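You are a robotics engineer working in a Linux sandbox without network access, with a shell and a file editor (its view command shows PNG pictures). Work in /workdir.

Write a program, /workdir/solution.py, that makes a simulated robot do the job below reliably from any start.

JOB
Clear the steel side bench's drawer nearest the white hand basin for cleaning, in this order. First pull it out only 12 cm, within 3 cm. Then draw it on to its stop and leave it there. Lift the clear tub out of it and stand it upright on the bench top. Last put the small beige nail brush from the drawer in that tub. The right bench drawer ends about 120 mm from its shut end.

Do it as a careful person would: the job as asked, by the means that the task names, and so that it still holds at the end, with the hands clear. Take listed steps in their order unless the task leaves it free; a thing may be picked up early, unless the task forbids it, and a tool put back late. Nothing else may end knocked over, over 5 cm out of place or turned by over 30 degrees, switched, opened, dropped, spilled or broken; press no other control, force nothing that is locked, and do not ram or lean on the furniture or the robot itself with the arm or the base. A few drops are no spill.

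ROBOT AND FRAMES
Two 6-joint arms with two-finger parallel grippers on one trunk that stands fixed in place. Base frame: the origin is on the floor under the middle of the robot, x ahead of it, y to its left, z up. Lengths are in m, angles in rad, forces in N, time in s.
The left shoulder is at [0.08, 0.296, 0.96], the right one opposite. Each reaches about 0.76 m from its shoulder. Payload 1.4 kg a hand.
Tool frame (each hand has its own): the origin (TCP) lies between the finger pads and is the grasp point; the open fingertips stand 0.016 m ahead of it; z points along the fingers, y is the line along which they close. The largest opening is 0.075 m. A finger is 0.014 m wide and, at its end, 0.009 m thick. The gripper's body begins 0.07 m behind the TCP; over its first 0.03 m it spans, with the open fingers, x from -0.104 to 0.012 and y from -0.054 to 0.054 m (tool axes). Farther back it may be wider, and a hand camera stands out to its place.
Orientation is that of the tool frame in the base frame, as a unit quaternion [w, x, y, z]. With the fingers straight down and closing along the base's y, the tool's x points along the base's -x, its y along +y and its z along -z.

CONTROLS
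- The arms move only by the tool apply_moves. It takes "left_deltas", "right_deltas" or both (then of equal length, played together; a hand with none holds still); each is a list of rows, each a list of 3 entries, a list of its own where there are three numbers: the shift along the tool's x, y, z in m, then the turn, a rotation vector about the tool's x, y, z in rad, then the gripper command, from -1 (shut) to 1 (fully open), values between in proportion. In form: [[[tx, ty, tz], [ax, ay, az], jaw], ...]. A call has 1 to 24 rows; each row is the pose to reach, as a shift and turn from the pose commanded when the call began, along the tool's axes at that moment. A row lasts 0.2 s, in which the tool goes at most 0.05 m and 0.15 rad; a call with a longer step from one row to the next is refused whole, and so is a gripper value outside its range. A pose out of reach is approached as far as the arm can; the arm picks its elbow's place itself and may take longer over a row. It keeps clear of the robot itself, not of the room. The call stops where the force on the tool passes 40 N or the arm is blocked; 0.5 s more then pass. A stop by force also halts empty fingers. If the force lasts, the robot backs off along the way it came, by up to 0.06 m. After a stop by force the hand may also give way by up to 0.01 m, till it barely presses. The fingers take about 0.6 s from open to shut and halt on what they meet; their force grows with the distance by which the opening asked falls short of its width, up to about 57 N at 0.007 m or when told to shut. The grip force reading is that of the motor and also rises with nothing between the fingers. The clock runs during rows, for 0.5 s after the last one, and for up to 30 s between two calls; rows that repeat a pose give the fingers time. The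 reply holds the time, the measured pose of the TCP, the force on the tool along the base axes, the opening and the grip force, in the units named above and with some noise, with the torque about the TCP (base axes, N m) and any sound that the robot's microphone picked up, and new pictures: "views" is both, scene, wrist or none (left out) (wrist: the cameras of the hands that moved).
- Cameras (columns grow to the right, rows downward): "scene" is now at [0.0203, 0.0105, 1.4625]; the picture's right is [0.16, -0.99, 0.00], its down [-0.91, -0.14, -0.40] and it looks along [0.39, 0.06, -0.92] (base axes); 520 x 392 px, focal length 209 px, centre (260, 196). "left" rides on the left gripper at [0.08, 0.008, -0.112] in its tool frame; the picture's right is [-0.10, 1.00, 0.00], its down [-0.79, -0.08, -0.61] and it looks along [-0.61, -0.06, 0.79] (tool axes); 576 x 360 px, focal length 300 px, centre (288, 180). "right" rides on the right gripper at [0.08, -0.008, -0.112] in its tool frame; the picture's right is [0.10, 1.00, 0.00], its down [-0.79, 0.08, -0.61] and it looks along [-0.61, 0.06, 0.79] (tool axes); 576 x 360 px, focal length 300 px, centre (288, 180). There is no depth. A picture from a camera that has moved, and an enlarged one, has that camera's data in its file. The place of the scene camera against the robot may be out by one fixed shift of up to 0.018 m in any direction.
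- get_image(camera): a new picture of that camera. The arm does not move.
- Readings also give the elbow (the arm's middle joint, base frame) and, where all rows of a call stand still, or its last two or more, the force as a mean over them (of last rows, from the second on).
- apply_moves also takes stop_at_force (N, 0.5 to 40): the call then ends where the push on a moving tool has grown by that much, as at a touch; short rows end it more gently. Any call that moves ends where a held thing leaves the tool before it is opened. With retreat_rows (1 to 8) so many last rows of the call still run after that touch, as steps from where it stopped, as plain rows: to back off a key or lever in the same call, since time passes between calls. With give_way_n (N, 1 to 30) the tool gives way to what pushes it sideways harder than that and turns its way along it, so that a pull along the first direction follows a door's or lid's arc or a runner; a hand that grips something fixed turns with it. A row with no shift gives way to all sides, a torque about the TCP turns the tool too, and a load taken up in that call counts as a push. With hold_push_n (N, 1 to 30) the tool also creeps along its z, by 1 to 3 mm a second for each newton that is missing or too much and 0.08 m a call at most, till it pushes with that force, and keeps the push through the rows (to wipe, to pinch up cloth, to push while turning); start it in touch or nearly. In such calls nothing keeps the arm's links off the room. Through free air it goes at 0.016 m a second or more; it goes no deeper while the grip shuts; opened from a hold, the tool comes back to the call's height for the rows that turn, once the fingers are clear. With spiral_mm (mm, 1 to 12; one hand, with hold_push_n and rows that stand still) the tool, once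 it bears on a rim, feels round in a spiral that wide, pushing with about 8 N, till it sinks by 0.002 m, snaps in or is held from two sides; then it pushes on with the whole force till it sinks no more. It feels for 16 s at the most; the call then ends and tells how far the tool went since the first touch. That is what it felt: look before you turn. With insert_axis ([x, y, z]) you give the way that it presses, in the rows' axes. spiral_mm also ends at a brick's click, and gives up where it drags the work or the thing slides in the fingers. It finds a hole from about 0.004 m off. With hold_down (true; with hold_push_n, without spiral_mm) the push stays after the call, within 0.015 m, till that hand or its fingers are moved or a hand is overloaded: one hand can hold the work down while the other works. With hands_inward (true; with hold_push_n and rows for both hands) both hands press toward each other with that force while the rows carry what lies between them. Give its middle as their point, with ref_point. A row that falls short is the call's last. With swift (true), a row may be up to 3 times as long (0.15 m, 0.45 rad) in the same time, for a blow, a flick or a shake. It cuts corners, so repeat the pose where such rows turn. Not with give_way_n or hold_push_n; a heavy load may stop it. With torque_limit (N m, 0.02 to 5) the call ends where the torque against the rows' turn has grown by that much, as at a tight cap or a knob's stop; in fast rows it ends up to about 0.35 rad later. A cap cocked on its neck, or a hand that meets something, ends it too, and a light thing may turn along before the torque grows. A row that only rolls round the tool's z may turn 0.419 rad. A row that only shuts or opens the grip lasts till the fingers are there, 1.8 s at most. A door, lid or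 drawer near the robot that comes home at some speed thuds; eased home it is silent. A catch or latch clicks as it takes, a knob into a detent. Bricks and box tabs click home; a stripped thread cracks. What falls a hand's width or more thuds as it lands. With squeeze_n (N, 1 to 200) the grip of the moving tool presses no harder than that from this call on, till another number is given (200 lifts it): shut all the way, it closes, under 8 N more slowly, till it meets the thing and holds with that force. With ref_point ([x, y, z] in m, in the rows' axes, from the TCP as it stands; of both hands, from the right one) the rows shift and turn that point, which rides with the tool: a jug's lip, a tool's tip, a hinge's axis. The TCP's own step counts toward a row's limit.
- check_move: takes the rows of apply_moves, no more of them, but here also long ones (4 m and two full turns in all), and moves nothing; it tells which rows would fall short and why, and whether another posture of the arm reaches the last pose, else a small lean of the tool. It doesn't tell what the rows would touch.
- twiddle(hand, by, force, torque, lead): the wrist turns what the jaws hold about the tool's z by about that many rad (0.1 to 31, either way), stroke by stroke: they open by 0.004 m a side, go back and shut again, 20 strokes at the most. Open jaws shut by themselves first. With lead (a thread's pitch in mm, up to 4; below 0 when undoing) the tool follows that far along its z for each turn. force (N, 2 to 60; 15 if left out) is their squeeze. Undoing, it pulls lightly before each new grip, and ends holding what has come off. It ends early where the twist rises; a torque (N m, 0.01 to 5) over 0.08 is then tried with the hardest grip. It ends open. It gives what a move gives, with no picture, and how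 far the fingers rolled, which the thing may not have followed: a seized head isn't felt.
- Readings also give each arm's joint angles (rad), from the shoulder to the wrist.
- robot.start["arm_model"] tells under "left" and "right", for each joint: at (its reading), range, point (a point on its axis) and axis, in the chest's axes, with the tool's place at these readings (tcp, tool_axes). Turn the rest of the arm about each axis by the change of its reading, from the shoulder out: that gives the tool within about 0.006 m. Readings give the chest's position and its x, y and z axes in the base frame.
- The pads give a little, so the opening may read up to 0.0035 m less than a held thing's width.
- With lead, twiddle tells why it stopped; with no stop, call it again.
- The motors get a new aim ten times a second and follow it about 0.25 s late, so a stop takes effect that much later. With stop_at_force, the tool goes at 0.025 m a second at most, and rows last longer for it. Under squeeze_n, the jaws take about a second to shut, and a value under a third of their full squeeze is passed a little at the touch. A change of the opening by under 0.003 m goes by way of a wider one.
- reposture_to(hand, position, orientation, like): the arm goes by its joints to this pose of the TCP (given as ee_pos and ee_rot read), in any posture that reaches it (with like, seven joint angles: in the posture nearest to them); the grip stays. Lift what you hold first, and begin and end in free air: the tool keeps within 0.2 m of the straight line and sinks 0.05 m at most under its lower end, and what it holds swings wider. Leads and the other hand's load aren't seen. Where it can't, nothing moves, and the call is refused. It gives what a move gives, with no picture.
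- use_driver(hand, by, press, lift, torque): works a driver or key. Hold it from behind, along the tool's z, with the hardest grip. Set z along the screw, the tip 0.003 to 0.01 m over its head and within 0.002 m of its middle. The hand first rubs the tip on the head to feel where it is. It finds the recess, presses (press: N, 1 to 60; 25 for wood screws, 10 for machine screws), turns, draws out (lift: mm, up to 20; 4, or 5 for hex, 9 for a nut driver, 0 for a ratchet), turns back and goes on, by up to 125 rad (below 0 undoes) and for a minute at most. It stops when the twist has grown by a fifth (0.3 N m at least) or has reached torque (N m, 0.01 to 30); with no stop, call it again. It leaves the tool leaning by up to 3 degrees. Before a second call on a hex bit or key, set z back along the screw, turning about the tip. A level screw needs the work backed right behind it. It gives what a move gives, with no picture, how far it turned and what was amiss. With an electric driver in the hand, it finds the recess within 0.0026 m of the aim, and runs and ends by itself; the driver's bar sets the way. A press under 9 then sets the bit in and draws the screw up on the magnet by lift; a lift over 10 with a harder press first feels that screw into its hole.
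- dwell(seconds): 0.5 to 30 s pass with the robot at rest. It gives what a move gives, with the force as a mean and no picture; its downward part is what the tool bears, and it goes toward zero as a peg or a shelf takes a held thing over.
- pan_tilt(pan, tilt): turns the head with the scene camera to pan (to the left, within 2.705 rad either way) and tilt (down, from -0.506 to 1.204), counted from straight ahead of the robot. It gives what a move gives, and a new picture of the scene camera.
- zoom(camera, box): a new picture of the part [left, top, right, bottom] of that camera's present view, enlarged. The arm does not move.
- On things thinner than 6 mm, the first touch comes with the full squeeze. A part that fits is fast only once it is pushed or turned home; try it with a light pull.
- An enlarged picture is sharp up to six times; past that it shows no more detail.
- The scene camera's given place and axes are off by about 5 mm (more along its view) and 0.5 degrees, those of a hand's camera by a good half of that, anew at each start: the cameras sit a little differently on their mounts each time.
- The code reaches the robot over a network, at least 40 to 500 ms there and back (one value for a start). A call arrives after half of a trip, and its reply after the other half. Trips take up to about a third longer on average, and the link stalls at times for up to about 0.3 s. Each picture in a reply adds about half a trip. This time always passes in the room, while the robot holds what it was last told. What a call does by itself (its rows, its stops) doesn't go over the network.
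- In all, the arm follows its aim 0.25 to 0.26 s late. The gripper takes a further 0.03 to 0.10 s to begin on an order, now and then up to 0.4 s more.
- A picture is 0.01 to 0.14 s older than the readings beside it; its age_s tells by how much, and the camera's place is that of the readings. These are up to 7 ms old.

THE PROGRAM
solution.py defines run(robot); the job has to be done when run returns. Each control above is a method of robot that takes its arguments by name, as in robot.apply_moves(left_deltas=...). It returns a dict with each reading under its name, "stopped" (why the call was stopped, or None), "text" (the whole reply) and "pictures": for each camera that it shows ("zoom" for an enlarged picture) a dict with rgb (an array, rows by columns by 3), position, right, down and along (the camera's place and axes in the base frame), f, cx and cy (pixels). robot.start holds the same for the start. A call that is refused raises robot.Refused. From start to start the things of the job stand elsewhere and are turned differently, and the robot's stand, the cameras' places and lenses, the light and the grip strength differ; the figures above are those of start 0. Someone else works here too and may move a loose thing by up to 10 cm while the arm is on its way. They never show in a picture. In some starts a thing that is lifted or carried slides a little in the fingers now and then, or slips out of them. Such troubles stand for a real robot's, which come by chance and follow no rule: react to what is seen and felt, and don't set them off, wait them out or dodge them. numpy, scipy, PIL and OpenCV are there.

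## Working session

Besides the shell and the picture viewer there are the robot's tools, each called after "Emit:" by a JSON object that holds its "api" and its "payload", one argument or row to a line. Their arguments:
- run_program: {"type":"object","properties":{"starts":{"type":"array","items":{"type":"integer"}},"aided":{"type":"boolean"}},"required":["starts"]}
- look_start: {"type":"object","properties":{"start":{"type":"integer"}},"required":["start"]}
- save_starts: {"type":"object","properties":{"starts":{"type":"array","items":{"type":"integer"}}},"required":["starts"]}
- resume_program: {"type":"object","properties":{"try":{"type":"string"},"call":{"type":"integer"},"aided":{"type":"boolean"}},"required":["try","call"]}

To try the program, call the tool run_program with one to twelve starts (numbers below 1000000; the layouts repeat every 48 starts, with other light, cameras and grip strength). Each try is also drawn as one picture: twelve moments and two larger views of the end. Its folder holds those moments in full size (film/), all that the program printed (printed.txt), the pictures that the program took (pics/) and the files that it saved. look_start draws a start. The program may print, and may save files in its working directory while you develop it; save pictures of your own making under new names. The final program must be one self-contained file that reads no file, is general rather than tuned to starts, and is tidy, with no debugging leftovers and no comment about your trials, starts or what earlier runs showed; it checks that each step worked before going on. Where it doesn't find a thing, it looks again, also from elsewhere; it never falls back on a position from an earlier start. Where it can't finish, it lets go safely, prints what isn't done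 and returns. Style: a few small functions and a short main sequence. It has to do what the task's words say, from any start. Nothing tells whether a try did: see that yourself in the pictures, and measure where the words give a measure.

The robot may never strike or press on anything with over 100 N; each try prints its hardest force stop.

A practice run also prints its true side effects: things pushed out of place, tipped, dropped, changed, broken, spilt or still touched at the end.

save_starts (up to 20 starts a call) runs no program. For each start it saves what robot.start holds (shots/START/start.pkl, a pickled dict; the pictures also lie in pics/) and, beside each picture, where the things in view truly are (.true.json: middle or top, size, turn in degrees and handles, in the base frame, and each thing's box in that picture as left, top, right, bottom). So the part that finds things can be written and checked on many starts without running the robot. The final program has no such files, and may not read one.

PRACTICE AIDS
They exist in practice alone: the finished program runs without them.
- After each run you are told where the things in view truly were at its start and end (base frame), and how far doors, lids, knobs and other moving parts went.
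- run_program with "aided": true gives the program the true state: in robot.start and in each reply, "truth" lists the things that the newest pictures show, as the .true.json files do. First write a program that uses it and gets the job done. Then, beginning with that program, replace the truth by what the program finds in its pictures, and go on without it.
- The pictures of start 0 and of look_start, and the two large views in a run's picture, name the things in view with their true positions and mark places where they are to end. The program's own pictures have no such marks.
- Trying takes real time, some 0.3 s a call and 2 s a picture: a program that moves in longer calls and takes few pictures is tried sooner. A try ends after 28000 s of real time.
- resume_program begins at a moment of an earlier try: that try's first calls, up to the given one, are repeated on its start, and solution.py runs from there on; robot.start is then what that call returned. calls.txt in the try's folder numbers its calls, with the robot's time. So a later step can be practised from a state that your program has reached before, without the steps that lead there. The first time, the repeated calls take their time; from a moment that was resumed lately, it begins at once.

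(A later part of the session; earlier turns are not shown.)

View /workdir/view/m0.png

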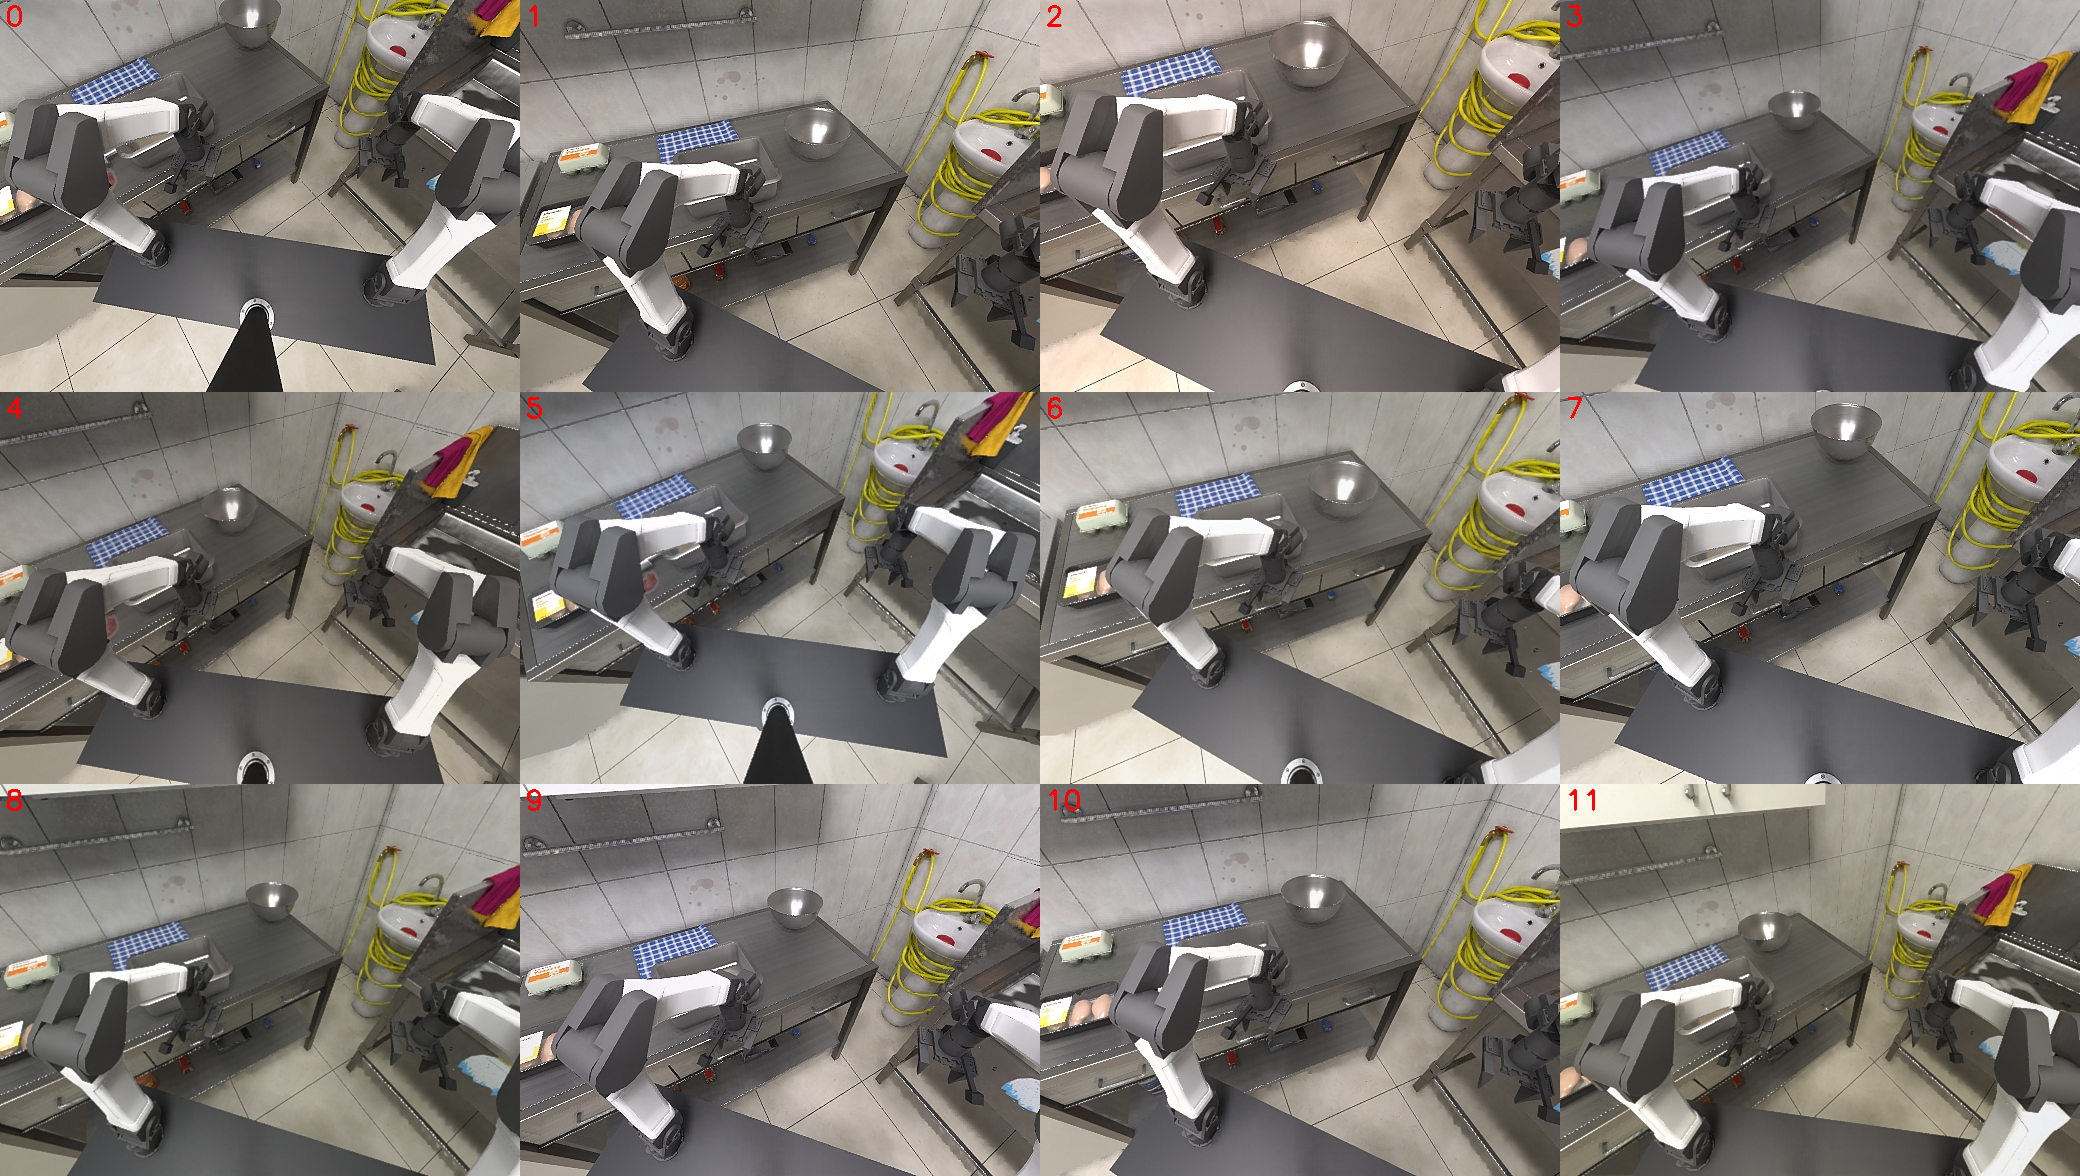

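View /workdir/view/m1.png

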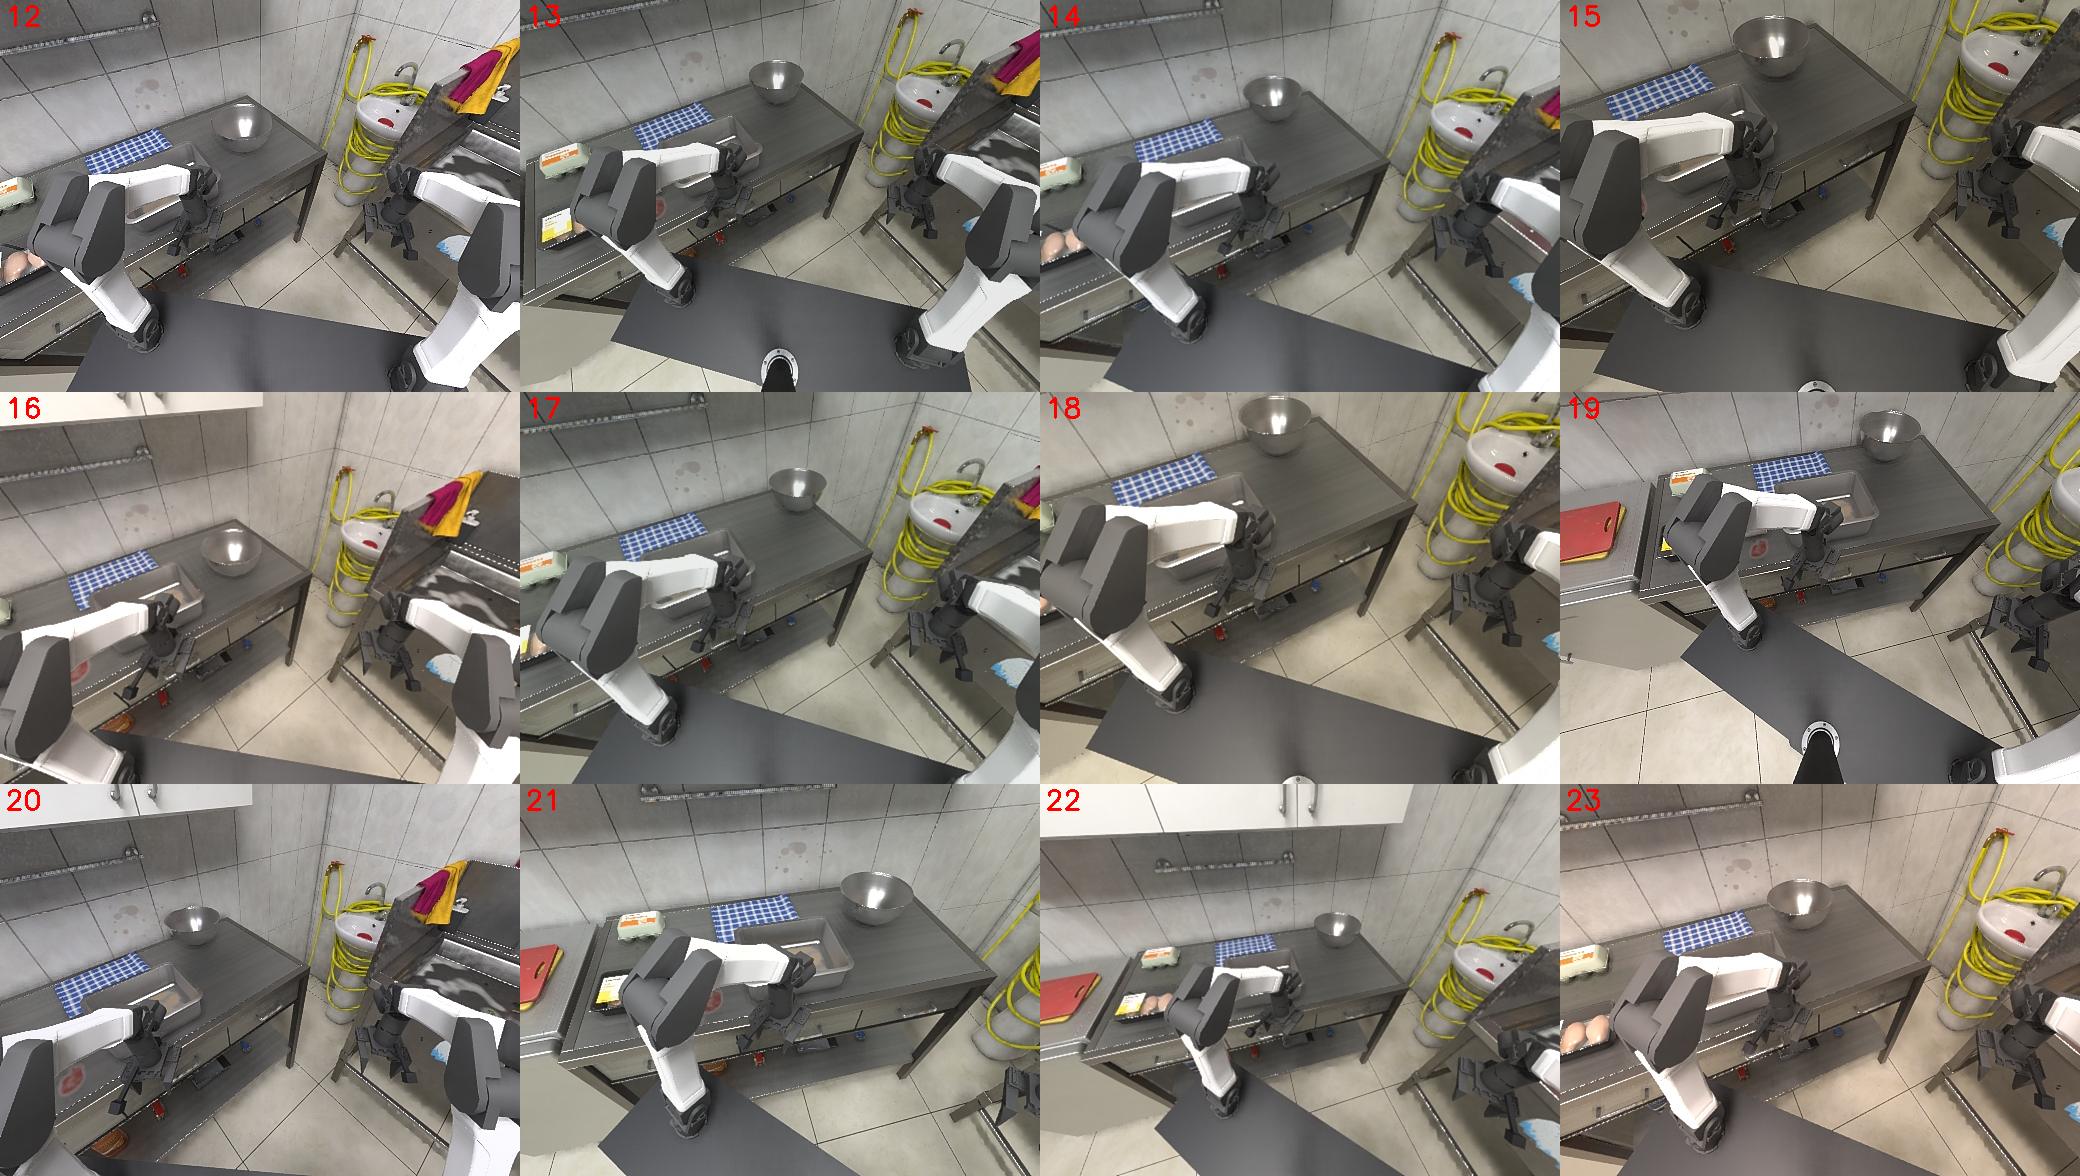

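```bash
cd /workdir; cat > dev/lib0.py <<'E'
import pickle
import numpy as np
from scipy.spatial.transform import Rotation as Rot

UP = np.array([0.0, 0.0, 1.0])


def unit(v):
    v = np.asarray(v, float)
    return v / np.linalg.norm(v)


def frame(z, y):
    z = unit(z)
    y = unit(np.asarray(y, float) - np.dot(y, z) * z)
    return np.column_stack([np.cross(y, z), y, z])


def rotm(v):
    return Rot.from_rotvec(v).as_matrix()


def rotv(m):
    return Rot.from_matrix(m).as_rotvec()


class Kin:
    def __init__(self, start, side):
        m = start["arm_model"][side]
        self.at, self.axis, self.point = (np.array(m[k], float) for k in ("at", "axis", "point"))
        self.range = np.array(m["range"])
        self.chest = np.array(start["chest position"])
        self.tcp, self.axes = np.array(m["tcp"]), np.array(m["tool_axes"]).T
        self.live = [i for i in range(7) if np.any(self.axis[i])]

    def fk(self, q):
        R, t, ax, pt = np.eye(3), self.chest.copy(), [], []
        for i in self.live:
            ax.append(R @ self.axis[i])
            pt.append(R @ self.point[i] + t)
            r = rotm(unit(self.axis[i]) * (q[i] - self.at[i]))
            t = t + R @ (self.point[i] - r @ self.point[i])
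            R = R @ r
        return R @ self.tcp + t, R @ self.axes, np.array(ax), np.array(pt)

    def ik(self, p, R, q):
        q = np.array(q, float)
        for _ in range(60):
            pos, rot, ax, pt = self.fk(q)
            e = np.r_[p - pos, 0.2 * rotv(R @ rot.T)]
            if np.linalg.norm(e) < 2e-4:
                break
            J = np.vstack([np.cross(ax, pos - pt).T, 0.2 * ax.T])
            dq = np.linalg.solve(J.T @ J + 1e-4 * np.eye(6), J.T @ e)
            q[self.live] += dq / max(1, np.abs(dq).max() / 0.3)
            q = np.clip(q, self.range[:, 0], self.range[:, 1])
        margin = np.minimum(q - self.range[:, 0], self.range[:, 1] - q)[self.live].min()
        return q, np.linalg.norm(e), margin
E
cat > dev/reach.py <<'E'
import sys; sys.path.insert(0,'dev')
from lib0 import *
np.set_printoptions(precision=2,suppress=True,linewidth=160)
st=pickle.load(open('shots/0/start.pkl','rb'))
out=unit([-1,-1,0]); right=np.cross(UP,out)
print(right)
for side in ['right','left']:
  k=Kin(st,side)
  for h in [(0.641,-0.004),(0.783,-0.145),(0.641,0.138),(0.606,0.032),(0.712,-0.004)]:
    for pitch in [0,20,40,60]:
      for sg in [1,-1]:
        a=np.radians(pitch)
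        z=-out*np.cos(a)-UP*np.sin(a)
        R=frame(z,sg*np.cross(right,z))
        q=k.at; res=[]
        for d in [0,0.12,0.24,0.36,0.42]:
            q,e,m=k.ik(np.array([*h,0.75])+out*d,R,q)
            res.append(f'{e:.3f}/{m:.2f}')
            if d==0:q0=q
        print(side,h,pitch,sg,res,q0[k.live],q[k.live])
E
python3 dev/reach.py | head -40
```

```text
[ 0.71 -0.71  0.  ]
right (0.641, -0.004) 0 1 ['0.000/0.40', '0.011/0.00', '0.110/0.00', '0.159/0.00', '0.129/0.00'] [ 0.29  1.62  1.08 -1.13  1.08  1.57] [-0.66  1.45  2.4  -1.54  0.12  1.45]
right (0.641, -0.004) 0 -1 ['0.000/0.23', '0.077/0.00', '0.335/0.00', '0.348/0.00', '0.162/0.00'] [ 0.45  1.53  1.34 -1.3   1.24 -1.57] [-0.69  1.55  2.74 -1.54  0.05 -2.06]
right (0.641, -0.004) 20 1 ['0.000/0.67', '0.000/0.53', '0.000/0.30', '0.000/0.37', '0.000/0.35'] [ 0.3   1.37  1.23 -0.64  1.12  1.39] [-0.61  0.89  2.52 -0.72  0.39  0.48]
right (0.641, -0.004) 20 -1 ['0.000/0.37', '0.000/0.32', '0.013/0.00', '0.082/0.00', '0.077/0.00'] [ 0.46  1.27  1.48 -0.82  1.26 -1.69] [-0.5   1.13  2.86 -1.5   0.45 -2.06]
right (0.641, -0.004) 40 1 ['0.000/0.75', '0.000/0.89', '0.000/0.86', '0.000/0.58', '0.000/0.53'] [0.32 1.31 1.   0.01 1.22 1.26] [-0.5   0.63  2.52 -0.34  0.75  0.43]
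right (0.641, -0.004) 40 -1 ['0.000/0.29', '0.000/0.22', '0.000/0.11', '0.033/0.00', '0.090/0.00'] [ 0.48  1.18  1.3  -0.19  1.34 -1.77] [-0.34  0.64  2.91 -0.88  0.81 -2.06]
right (0.641, -0.004) 60 1 ['0.016/0.00', '0.302/0.00', '0.248/0.00', '0.229/0.00', '0.227/0.00'] [0.36 1.68 0.03 0.91 1.37 1.21] [-0.3   2.06  0.03  1.54  1.11  0.41]
right (0.641, -0.004) 60 -1 ['0.000/0.24', '0.000/0.17', '0.000/0.06', '0.034/0.00', '0.074/0.00'] [ 0.5   1.36  0.68  0.59  1.43 -1.82] [-0.13  0.34  2.79 -0.33  1.16 -2.06]
right (0.783, -0.145) 0 1 ['0.058/0.18', '0.000/0.23', '0.000/0.30', '0.000/0.13', '0.000/0.04'] [ 0.02  1.88  0.33 -0.6   0.86  1.53] [-0.71  1.47  1.54 -1.45  0.08  1.57]
right (0.783, -0.145) 0 -1 ['0.012/0.15', '0.000/0.27', '0.008/0.00', '0.056/0.00', '0.048/0.00'] [ 0.12  1.91  0.38 -0.71  0.91 -1.58] [-0.69  1.39  1.98 -1.54  0.09 -1.63]
right (0.783, -0.145) 20 1 ['0.048/0.36', '0.000/0.54', '0.000/0.54', '0.000/0.38', '0.000/0.33'] [ 0.03  1.7   0.43 -0.12  0.92  1.28] [-0.69  1.15  1.51  0.22  0.36  0.28]
right (0.783, -0.145) 20 -1 ['0.000/0.23', '0.000/0.15', '0.002/0.00', '0.075/0.00', '0.142/0.00'] [ 0.13  1.72  0.44 -0.15  0.96 -1.83] [-0.65  0.94  2.07 -0.24  0.37 -2.06]
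right (0.783, -0.145) 40 1 ['0.067/0.39', '0.001/0.21', '0.000/0.81', '0.000/0.71', '0.000/0.68'] [0.06 1.58 0.43 0.31 1.08 1.11] [-0.62  1.03  1.49  0.42  0.71  0.25]
right (0.783, -0.145) 40 -1 ['0.023/0.06', '0.013/0.00', '0.050/0.00', '0.111/0.00', '0.152/0.00'] [ 0.16  1.63  0.33  0.39  1.11 -2.  ] [-0.57  0.78  2.06  0.05  0.73 -2.06]
right (0.783, -0.145) 60 1 ['0.102/0.39', '0.036/0.39', '0.000/0.79', '0.000/0.95', '0.000/0.94'] [0.1  1.5  0.43 0.63 1.28 1.02] [-0.53  0.98  1.41  0.6   1.07  0.3 ]
right (0.783, -0.145) 60 -1 ['0.064/0.00', '0.030/0.00', '0.064/0.00', '0.112/0.00', '0.143/0.00'] [ 0.2   1.54  0.33  0.72  1.29 -2.06] [-0.45  0.71  1.97  0.28  1.08 -2.06]
right (0.641, 0.138) 0 1 ['0.007/0.14', '0.000/0.14', '0.102/0.00', '0.304/0.00', '0.366/0.00'] [ 0.53  1.92  0.37 -0.71  1.32  1.57] [-0.08  1.55  3.05 -1.54  0.69  1.57]
right (0.641, 0.138) 0 -1 ['0.000/0.23', '0.000/0.05', '0.173/0.00', '0.306/0.00', '0.289/0.00'] [ 0.68  1.83  0.58 -0.84  1.47 -1.57] [-0.67  1.87  2.91 -1.54  0.03 -2.06]
right (0.641, 0.138) 20 1 ['0.000/0.40', '0.000/0.60', '0.000/0.24', '0.042/0.00', '0.088/0.00'] [ 0.53  1.66  0.57 -0.3   1.33  1.48] [-0.    1.16  2.76 -1.54  0.84  1.24]
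right (0.641, 0.138) 20 -1 ['0.000/0.45', '0.000/0.44', '0.000/0.11', '0.168/0.00', '0.311/0.00'] [ 0.68  1.55  0.82 -0.45  1.48 -1.61] [ 0.39  1.44  3.05 -1.54  1.2  -1.71]
right (0.641, 0.138) 40 1 ['0.019/0.38', '0.000/0.68', '0.000/0.75', '0.000/0.50', '0.000/0.31'] [0.55 1.59 0.42 0.25 1.4  1.42] [ 0.09  0.69  2.74 -1.03  1.06  1.08]
right (0.641, 0.138) 40 -1 ['0.006/0.32', '0.000/0.41', '0.000/0.39', '0.000/0.33', '0.000/0.12'] [ 0.69  1.62  0.36  0.28  1.5  -1.63] [ 0.47  0.8   2.92 -1.42  1.33 -1.78]
right (0.641, 0.138) 60 1 ['0.065/0.04', '0.355/0.00', '0.288/0.00', '0.258/0.00', '0.257/0.00'] [0.57 1.67 0.07 0.79 1.48 1.4 ] [0.21 2.06 0.03 1.54 1.28 0.95]
right (0.641, 0.138) 60 -1 ['0.053/0.16', '0.361/0.00', '0.303/0.00', '0.285/0.00', '0.294/0.00'] [ 0.69  1.62  0.2   0.7   1.52 -1.66] [ 0.56  2.06  0.03  1.54  1.48 -1.74]
right (0.606, 0.032) 0 1 ['0.000/0.30', '0.043/0.00', '0.174/0.00', '0.239/0.00', '0.185/0.00'] [ 0.38  1.56  1.25 -1.24  1.17  1.57] [-0.63  1.56  2.57 -1.54  0.14  1.44]
right (0.606, 0.032) 0 -1 ['0.000/0.17', '0.107/0.00', '0.413/0.00', '0.232/0.00', '0.211/0.00'] [ 0.55  1.51  1.43 -1.36  1.34 -1.57] [-0.72  1.69  2.87 -1.54  0.03 -2.06]
right (0.606, 0.032) 20 1 ['0.000/0.63', '0.000/0.41', '0.000/0.10', '0.000/0.03', '0.000/0.33'] [ 0.39  1.31  1.39 -0.75  1.2   1.43] [-0.56  0.96  2.72 -1.09  0.41  0.59]
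right (0.606, 0.032) 20 -1 ['0.000/0.41', '0.000/0.24', '0.070/0.00', '0.249/0.00', '0.221/0.00'] [ 0.56  1.25  1.56 -0.88  1.36 -1.65] [-0.39  1.5   3.05 -1.54  0.54 -2.06]
right (0.606, 0.032) 40 1 ['0.000/0.74', '0.000/0.81', '0.000/0.70', '0.000/0.38', '0.000/0.32'] [ 0.41  1.22  1.19 -0.11  1.29  1.32] [-0.43  0.61  2.74 -0.6   0.77  0.53]
right (0.606, 0.032) 40 -1 ['0.000/0.35', '0.000/0.31', '0.000/0.22', '0.000/0.01', '0.050/0.00'] [ 0.57  1.14  1.4  -0.25  1.41 -1.71] [-0.18  0.86  3.05 -1.39  0.89 -2.06]
right (0.606, 0.032) 60 1 ['0.000/0.21', '0.000/0.87', '0.000/0.93', '0.000/0.54', '0.000/0.41'] [0.44 1.57 0.24 0.83 1.4  1.27] [-0.24  0.4   2.64 -0.19  1.13  0.61]
right (0.606, 0.032) 60 -1 ['0.000/0.32', '0.000/0.27', '0.000/0.19', '0.000/0.01', '0.036/0.00'] [ 0.59  1.27  0.86  0.5   1.47 -1.74] [ 0.05  0.3   2.96 -0.52  1.23 -2.06]
right (0.712, -0.004) 0 1 ['0.017/0.03', '0.442/0.00', '0.371/0.00', '0.271/0.00', '0.327/0.00'] [ 0.26  2.03  0.13 -0.57  1.05  1.56] [-0.55  2.06  0.03  1.54  0.03 -1.84]
right (0.712, -0.004) 0 -1 ['0.000/0.32', '0.000/0.05', '0.129/0.00', '0.313/0.00', '0.326/0.00'] [ 0.39  1.74  0.78 -0.95  1.18 -1.57] [-0.44  1.48  2.9  -1.54  0.33 -1.59]
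right (0.712, -0.004) 20 1 ['0.003/0.16', '0.390/0.00', '0.310/0.00', '0.232/0.00', '0.182/0.00'] [ 0.26  1.84  0.19 -0.06  1.09  1.38] [-0.48  2.06  0.03  1.54  0.35  0.2 ]
right (0.712, -0.004) 20 -1 ['0.000/0.35', '0.000/0.31', '0.000/0.24', '0.000/0.06', '0.032/0.00'] [ 0.4   1.48  0.97 -0.5   1.21 -1.71] [-0.36  1.03  2.65 -1.39  0.54 -2.06]
right (0.712, -0.004) 40 1 ['0.028/0.30', '0.000/0.89', '0.000/0.97', '0.000/0.83', '0.000/0.75'] [0.29 1.63 0.33 0.34 1.21 1.25] [-0.39  0.72  2.27 -0.29  0.78  0.57]
right (0.712, -0.004) 40 -1 ['0.000/0.25', '0.000/0.18', '0.000/0.07', '0.029/0.00', '0.067/0.00'] [ 0.42  1.51  0.58  0.21  1.29 -1.81] [-0.24  0.64  2.65 -0.7   0.85 -2.06]
right (0.712, -0.004) 60 1 ['0.067/0.41', '0.000/0.70', '0.000/1.12', '0.000/1.05', '0.000/0.91'] [0.32 1.49 0.45 0.61 1.37 1.2 ] [-0.27  0.63  2.15  0.09  1.12  0.58]
```

```bash
cd /workdir; cat > dev/lib1.py <<'E'

LOG = []


class Arm:
    def __init__(self, robot, side):
        self.robot, self.side, self.jaw = robot, side, 1.0
        self.kin = Kin(robot.start, side)
        self.read(robot.start)
        self.cp, self.cR = self.p.copy(), self.R.copy()

    def read(self, r):
        s = self.side
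        self.r = r
        self.p = np.array(r[s + "_ee_pos"])
        self.R = Rot.from_quat(np.roll(r[s + "_ee_rot"], -1)).as_matrix()
        self.q = np.array(r[s + "_joint angles"])
        self.f = np.array(r[s + "_wrist_force"])
        self.width = r[s + "_width"]
        return r

    def go(self, p=None, R=None, jaw=None, step=0.03, turn=0.12, hold=0, **kw):
        p = self.cp if p is None else np.asarray(p, float)
        R = self.cR if R is None else R
        if jaw is not None:
            self.jaw = jaw
        while True:
            d, w = self.cR.T @ (p - self.cp), rotv(self.cR.T @ R)
            n = max(1, int(np.ceil(max(np.linalg.norm(d) / step, np.linalg.norm(w) / turn))))
            m = min(n, 24 - hold)
            rows = [[(d * i / n).tolist(), (w * i / n).tolist(), self.jaw] for i in range(1, m + 1)]
            if m == n:
                rows += [rows[-1]] * hold
            r = self.read(self.robot.apply_moves(**{self.side + "_deltas": rows}, **kw))
            self.cp, self.cR = self.cp + self.cR @ d * m / n, self.cR @ rotm(w * m / n)
            print("go", self.side, "t", r["t"], "cmd", self.cp.round(3), "err", (1000 * (self.p - self.cp)).round(1), np.degrees(rotv(self.R @ self.cR.T)).round(1), "f", self.f, "w", self.width, r["stopped"])
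            if r["stopped"]:
                print(r["text"])
                self.cp, self.cR = self.p.copy(), self.R.copy()
                return r
            if m == n:
                return r


def keep(name, r):
    LOG.append((name, r))
    pickle.dump(LOG, open("log.pkl", "wb"))
    return r


def project(pic, p):
    d = np.asarray(p) - pic["position"]
    z = d @ pic["along"]
    return np.stack([pic["cx"] + pic["f"] * (d @ pic["right"]) / z, pic["cy"] + pic["f"] * (d @ pic["down"]) / z], -1)


def look_at(robot, p):
    pan = np.arctan2(p[1], p[0])
    tilt = np.arctan2(1.46 - p[2], np.hypot(p[0], p[1]) - 0.03)
    return robot.pan_tilt(pan=float(pan), tilt=float(min(tilt, 1.2)))


def zoom_at(robot, cam, pic, p, k):
    u, v = project(pic, p)
    h, w = pic["rgb"].shape[:2]
    u, v = np.clip(u, w / k / 2, w - w / k / 2), np.clip(v, h / k / 2, h - h / k / 2)
    return robot.zoom(camera=cam, box=[int(u - w / k / 2), int(v - h / k / 2), int(u + w / k / 2), int(v + h / k / 2)])
E
cat > dev/e1.py <<'E'

def run(robot):
    np.set_printoptions(suppress=True, linewidth=160)
    T = robot.start["truth"]
    print(T)
    T = T["things"] if isinstance(T, dict) else T
    h = np.array([t for t in T if t["name"] == "right bench drawer"][0]["handles"][0])
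    out = unit([-1, -1, 0]); right = np.cross(UP, out)
    r = keep("head", look_at(robot, h))
    print(r["text"])
    pic = r["pictures"]["scene"]
    keep("z2", zoom_at(robot, "scene", pic, h, 2))
    r = keep("z6", zoom_at(robot, "scene", pic, h, 6))
    print(r["text"], {k: v for k, v in r["pictures"]["zoom"].items() if k != "rgb"}, r["pictures"]["zoom"]["rgb"].shape)
    a = Arm(robot, "right")
    pitch = np.radians(35)
    z = -out * np.cos(pitch) - UP * np.sin(pitch)
    R = frame(z, -np.cross(right, z))
    print(robot.check_move(right_deltas=[[(a.R.T @ (h - 0.12 * z - a.p)).tolist(), rotv(a.R.T @ R).tolist(), 1.0]])["text"])
    keep("pre", a.go(h - 0.14 * z, R, hold=2, views="both"))
    keep("pre2", a.go(h - 0.07 * z, R, hold=2, views="both"))
    keep("z6", zoom_at(robot, "scene", pic, h, 4))
E
cat dev/lib0.py dev/lib1.py dev/e1.py > solution.py
```

```text
(no output)
```

Emit:
{"api": "run_program", "payload": {
  "starts": [0],
  "aided": true
}}

```text
start 0: the program ran to its end; ended at 10 s after 7 calls; force stops 0; side effects: none; picture: runs/005_start0/film.png
truly, at the start (base frame, m): right bench drawer middle [0.787, 0.142, 0.714], slid to 0.0 (shut 0.0, open 0.36); steel pan middle [0.496, 0.422, 0.91], turned -45.0 degrees; middle bench drawer middle [0.5, 0.429, 0.714], slid to 0.0 (shut 0.0, open 0.36); flour scoop middle [0.325, 0.591, 0.887], turned -43.0 degrees
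truly, at the end (base frame, m): right bench drawer middle [0.787, 0.142, 0.714], slid to 0.0 (shut 0.0, open 0.36); steel pan middle [0.496, 0.422, 0.91], turned -45.0 degrees; middle bench drawer middle [0.5, 0.429, 0.714], slid to 0.0 (shut 0.0, open 0.36)
truly, parts that move: right bench drawer slides from 0 (shut) to 360 (open) mm: 0 at the start, 0 to 0 on the way, 0 at the end; middle bench drawer slides from 0 (shut) to 360 (open) mm: 0 at the start, 0 to 0 on the way, 0 at the end
[{'name': 'right bench drawer', 'centre': [0.787, 0.142, 0.714], 'handles': [[0.641, -0.004, 0.75]], 'moves': 'slides', 'axis': [-0.71, -0.71, 0.0], 'now': 0.0, 'shut_open': [0.0, 0.36]}, {'name': 'steel pan', 'centre': [0.496, 0.422, 0.91], 'size': [0.325, 0.265, 0.1], 'yaw': -45.0, 'tilt': 0, 'foot_top_z': [0.86, 0.96]}, {'name': 'middle bench drawer', 'centre': [0.5, 0.429, 0.714], 'handles': [[0.354, 0.284, 0.75]], 'moves': 'slides', 'axis': [-0.71, -0.71, 0.0], 'now': 0.0, 'shut_open': [0.0, 0.36]}, {'name': 'flour scoop', 'centre': [0.325, 0.591, 0.887], 'size': [0.219, 0.075, 0.041], 'yaw': -43.0, 'tilt': 3, 'foot_top_z': [0.86, 0.913], 'handles': [[0.373, 0.547, 0.887]]}]
t: 1.4
left_ee_pos: [0.3004, 0.2466, 0.8852]
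left_ee_rot: [0.004, -0.002, 1.0, 0.003]
left_wrist_force: [-0.2, -0.3, 0.0]
left_wrist_torque: [-0.02, 0.03, 0.01]
left_width: 0.0751
left_gripper_force: 0.1
left_joint angles: [0.188, 0.133, 0.0, 2.07, 0.934, 1.578, 0.192]
left_elbow: [0.1152, 0.2908, 1.2231]
right_ee_pos: [0.3983, -0.2989, 0.8844]
right_ee_rot: [0.003, -0.006, 1.0, -0.004]
right_wrist_force: [0.2, -0.1, 0.7]
right_wrist_torque: [0.03, 0.01, -0.01]
right_width: 0.0749
right_gripper_force: 0.2
right_joint angles: [0.007, 0.468, 0.0, 1.627, 1.042, 1.578, -0.005]
right_elbow: [0.1965, -0.2997, 1.1981]
chest position: [-0.0, 0.0, 0.9602]
chest axes: [[1.0, 0.0, 0.0], [0.0, 1.0, 0.0], [0.0, 0.0, 1.0]]
head pan, tilt: [-0.007, 0.862]
5.98 times; it has an f, cx and cy of its own {'position': array([ 0.0455, -0.0007,  1.4866]), 'right': array([-0.0071, -1.    ,  0.    ]), 'down': array([-0.7592,  0.0054, -0.6508]), 'along': array([ 0.6508, -0.0046, -0.7593]), 'f': 1251.9, 'cx': 263.0, 'cy': 163.1, 'age_s': 0.043} (392, 520, 3)
every row is in reach
go right t 7.5 cmd [ 0.56  -0.085  0.83 ] err [-3.6  0.1  1.5] [ 0.2  0.5 -0.1] f [-4.3 -1.3  1.6] w 0.0749 None
go right t 9.5 cmd [ 0.6   -0.045  0.79 ] err [ 0.5 -1.6  8. ] [ 0.6 -0.8  0.4] f [-3.2 -2.   1.9] w 0.0749 None
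```

```bash
cd /workdir; ls -R runs/005_start0; cat runs/005_start0/calls.txt | cut -c1-200
```

```text
runs/005_start0:
calls.txt
film
film.png
log.pkl
pics
printed.txt
solution.py

runs/005_start0/film:
00_0s.png
01_0s.png
02_1s.png
03_1s.png
04_1s.png
05_8s.png
06_8s.png
07_9s.png
08_9s.png
09_9s.png
10_10s.png
11_10s.png

runs/005_start0/pics:
000_left.json
000_left.png
000_right.json
000_right.png
000_scene.json
000_scene.png
001_scene.json
001_scene.png
002_zoom.json
002_zoom.png
003_zoom.json
003_zoom.png
005_right.json
005_right.png
005_scene.json
005_scene.png
006_right.json
006_right.png
006_scene.json
006_scene.png
007_zoom.json
007_zoom.png
1 1.4 s pan_tilt
2 1.6 s zoom
3 1.9 s zoom
4 2.2 s check_move
5 7.5 s apply_moves
6 9.5 s apply_moves
7 9.9 s zoom
```

View /workdir/runs/005_start0/film.png

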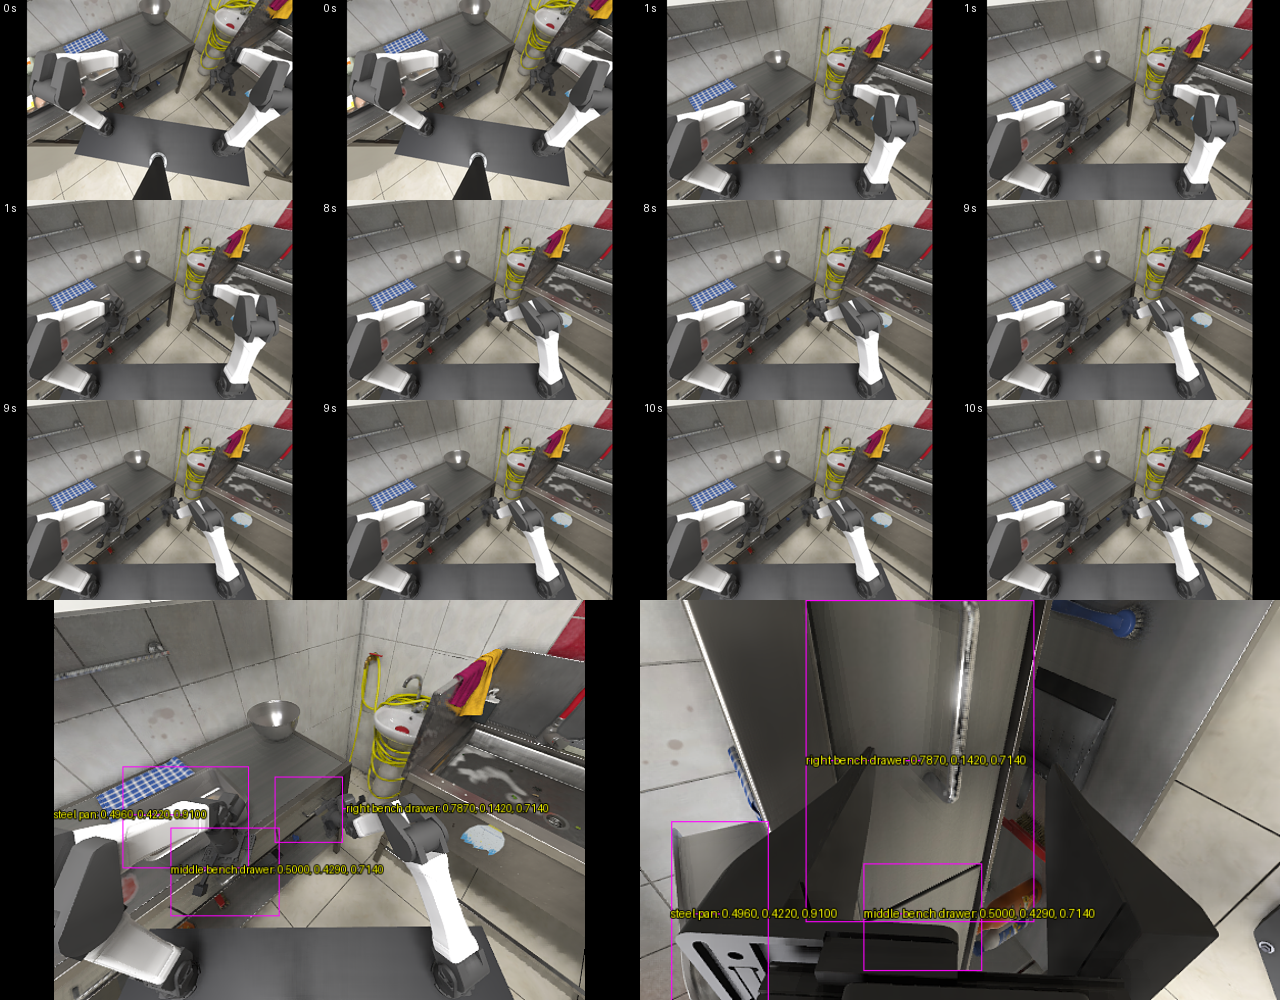

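```bash
cd /workdir; cat > dev/mont.py <<'E'
import sys,cv2,numpy as np
def montage(ims,cols,out,w=None):
    H=max(i.shape[0] for i in ims); W=max(i.shape[1] for i in ims)
    rows=(len(ims)+cols-1)//cols
    m=np.zeros((rows*H,cols*W,3),np.uint8)
    for k,i in enumerate(ims):
        m[k//cols*H:k//cols*H+i.shape[0],k%cols*W:k%cols*W+i.shape[1]]=i
    if w: m=cv2.resize(m,(w,int(m.shape[0]*w/m.shape[1])),interpolation=cv2.INTER_AREA)
    cv2.imwrite(out,m)
if __name__=='__main__':
    ims=[]
    for f in sys.argv[3:]:
        i=cv2.imread(f); t=f.split('/')
        cv2.putText(i,(t[-3][:3]+t[-3][9:]+' ' if len(t)>2 else '')+t[-1][:-4],(3,14),0,0.45,(0,255,255),1); ims.append(i)
    montage(ims,int(sys.argv[2]),sys.argv[1])
E
python3 dev/mont.py view/a.png 3 runs/005_start0/pics/{002_zoom,003_zoom,005_right,006_right,007_zoom,006_scene}.png
```

```text
(no output)
```

View /workdir/view/a.png

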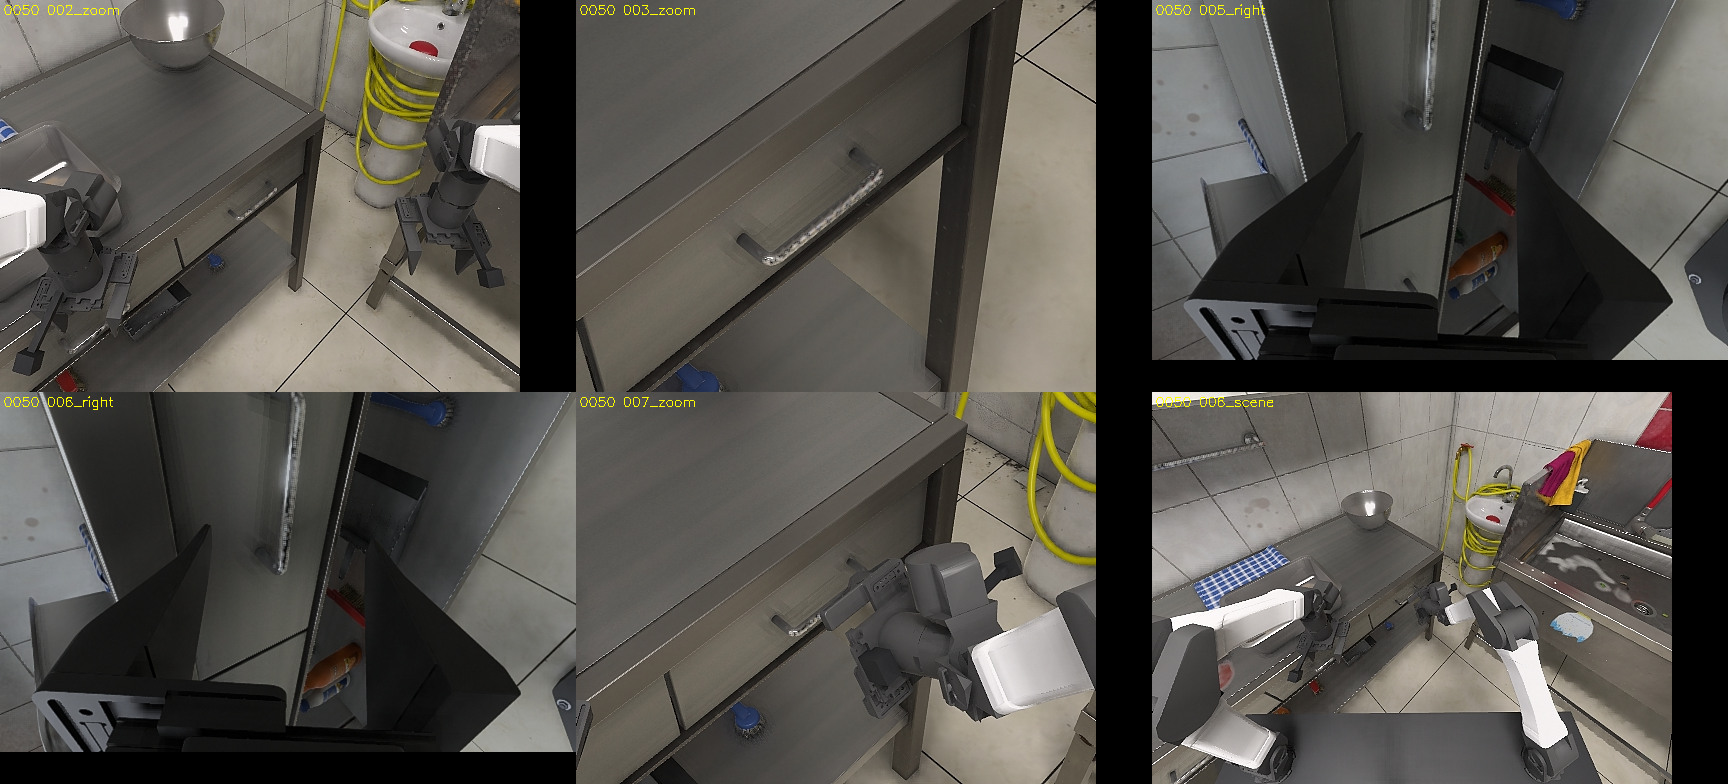

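```bash
cd /workdir; cat > dev/e2.py <<'E'

def truth(r):
    return {t["name"]: t for t in r.get("truth", [])}


def run(robot):
    np.set_printoptions(suppress=True, linewidth=160)
    h = np.array(truth(robot.start)["right bench drawer"]["handles"][0])
    out = unit([-1, -1, 0]); right = np.cross(UP, out)
    r = keep("head", look_at(robot, h))
    pic = r["pictures"]["scene"]
    keep("z3", zoom_at(robot, "scene", pic, h, 3))
    a = Arm(robot, "right")
    best = None
    for pitch in np.radians([20, 30, 40]):
      for yaw in np.radians([0, -10, -20, -30]):
        for sg in (1, -1):
          for off in (0, -0.02):
            z = -out * np.cos(pitch) - UP * np.sin(pitch)
            y = sg * np.cross(right, z)
            z = z * np.cos(yaw) - right * np.sin(yaw)
            R = frame(z, y)
            q, sc = a.q, 9
            for d in (0.37, 0.25, 0.12, -0.015):
                q, e, m = a.kin.ik(h + off * right + out * d, R, q)
                sc = min(sc, m - 50 * e, 0.4)
            sc -= 0.2 * abs(yaw) + abs(off) + 0.05 * abs(pitch - 0.52)
            if best is None or sc > best[0]:
                best = sc, R, off, pitch, yaw, sg
    print(best)
    _, R, off = best[:3]
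    z = R[:, 2]
    g = h + off * right
    keep("pre", a.go(g - 0.10 * z, R, hold=2, views="both"))
    keep("at", a.go(g, R, step=0.015, hold=2, views="wrist"))
    keep("shut", a.go(jaw=-1, hold=4, views="wrist"))
    print(a.r["text"])
    r = keep("p12", a.go(g + 0.12 * out, step=0.01, hold=2, views="both"))
    print(truth(r)["right bench drawer"])
    for d in (0.2, 0.3, 0.34, 0.36, 0.38, 0.39):
        r = keep("pull", a.go(g + d * out, step=0.01, hold=2))
    a.go(a.p + 0.002 * out, hold=2)
    a.go(jaw=0.2, hold=4)
    a.go(a.cp - 0.04 * z)
    r = keep("up", a.go(a.cp + 0.15 * UP + 0.12 * right, hold=2))
    c = h + 0.18 * out - 0.05 * UP
    r = keep("head", look_at(robot, c))
    pic = r["pictures"]["scene"]
    for t in r["truth"]:
        print(t)
    keep("z3", zoom_at(robot, "scene", pic, c, 3))
E
cat dev/lib0.py dev/lib1.py dev/e2.py > solution.py
```

```text
(no output)
```

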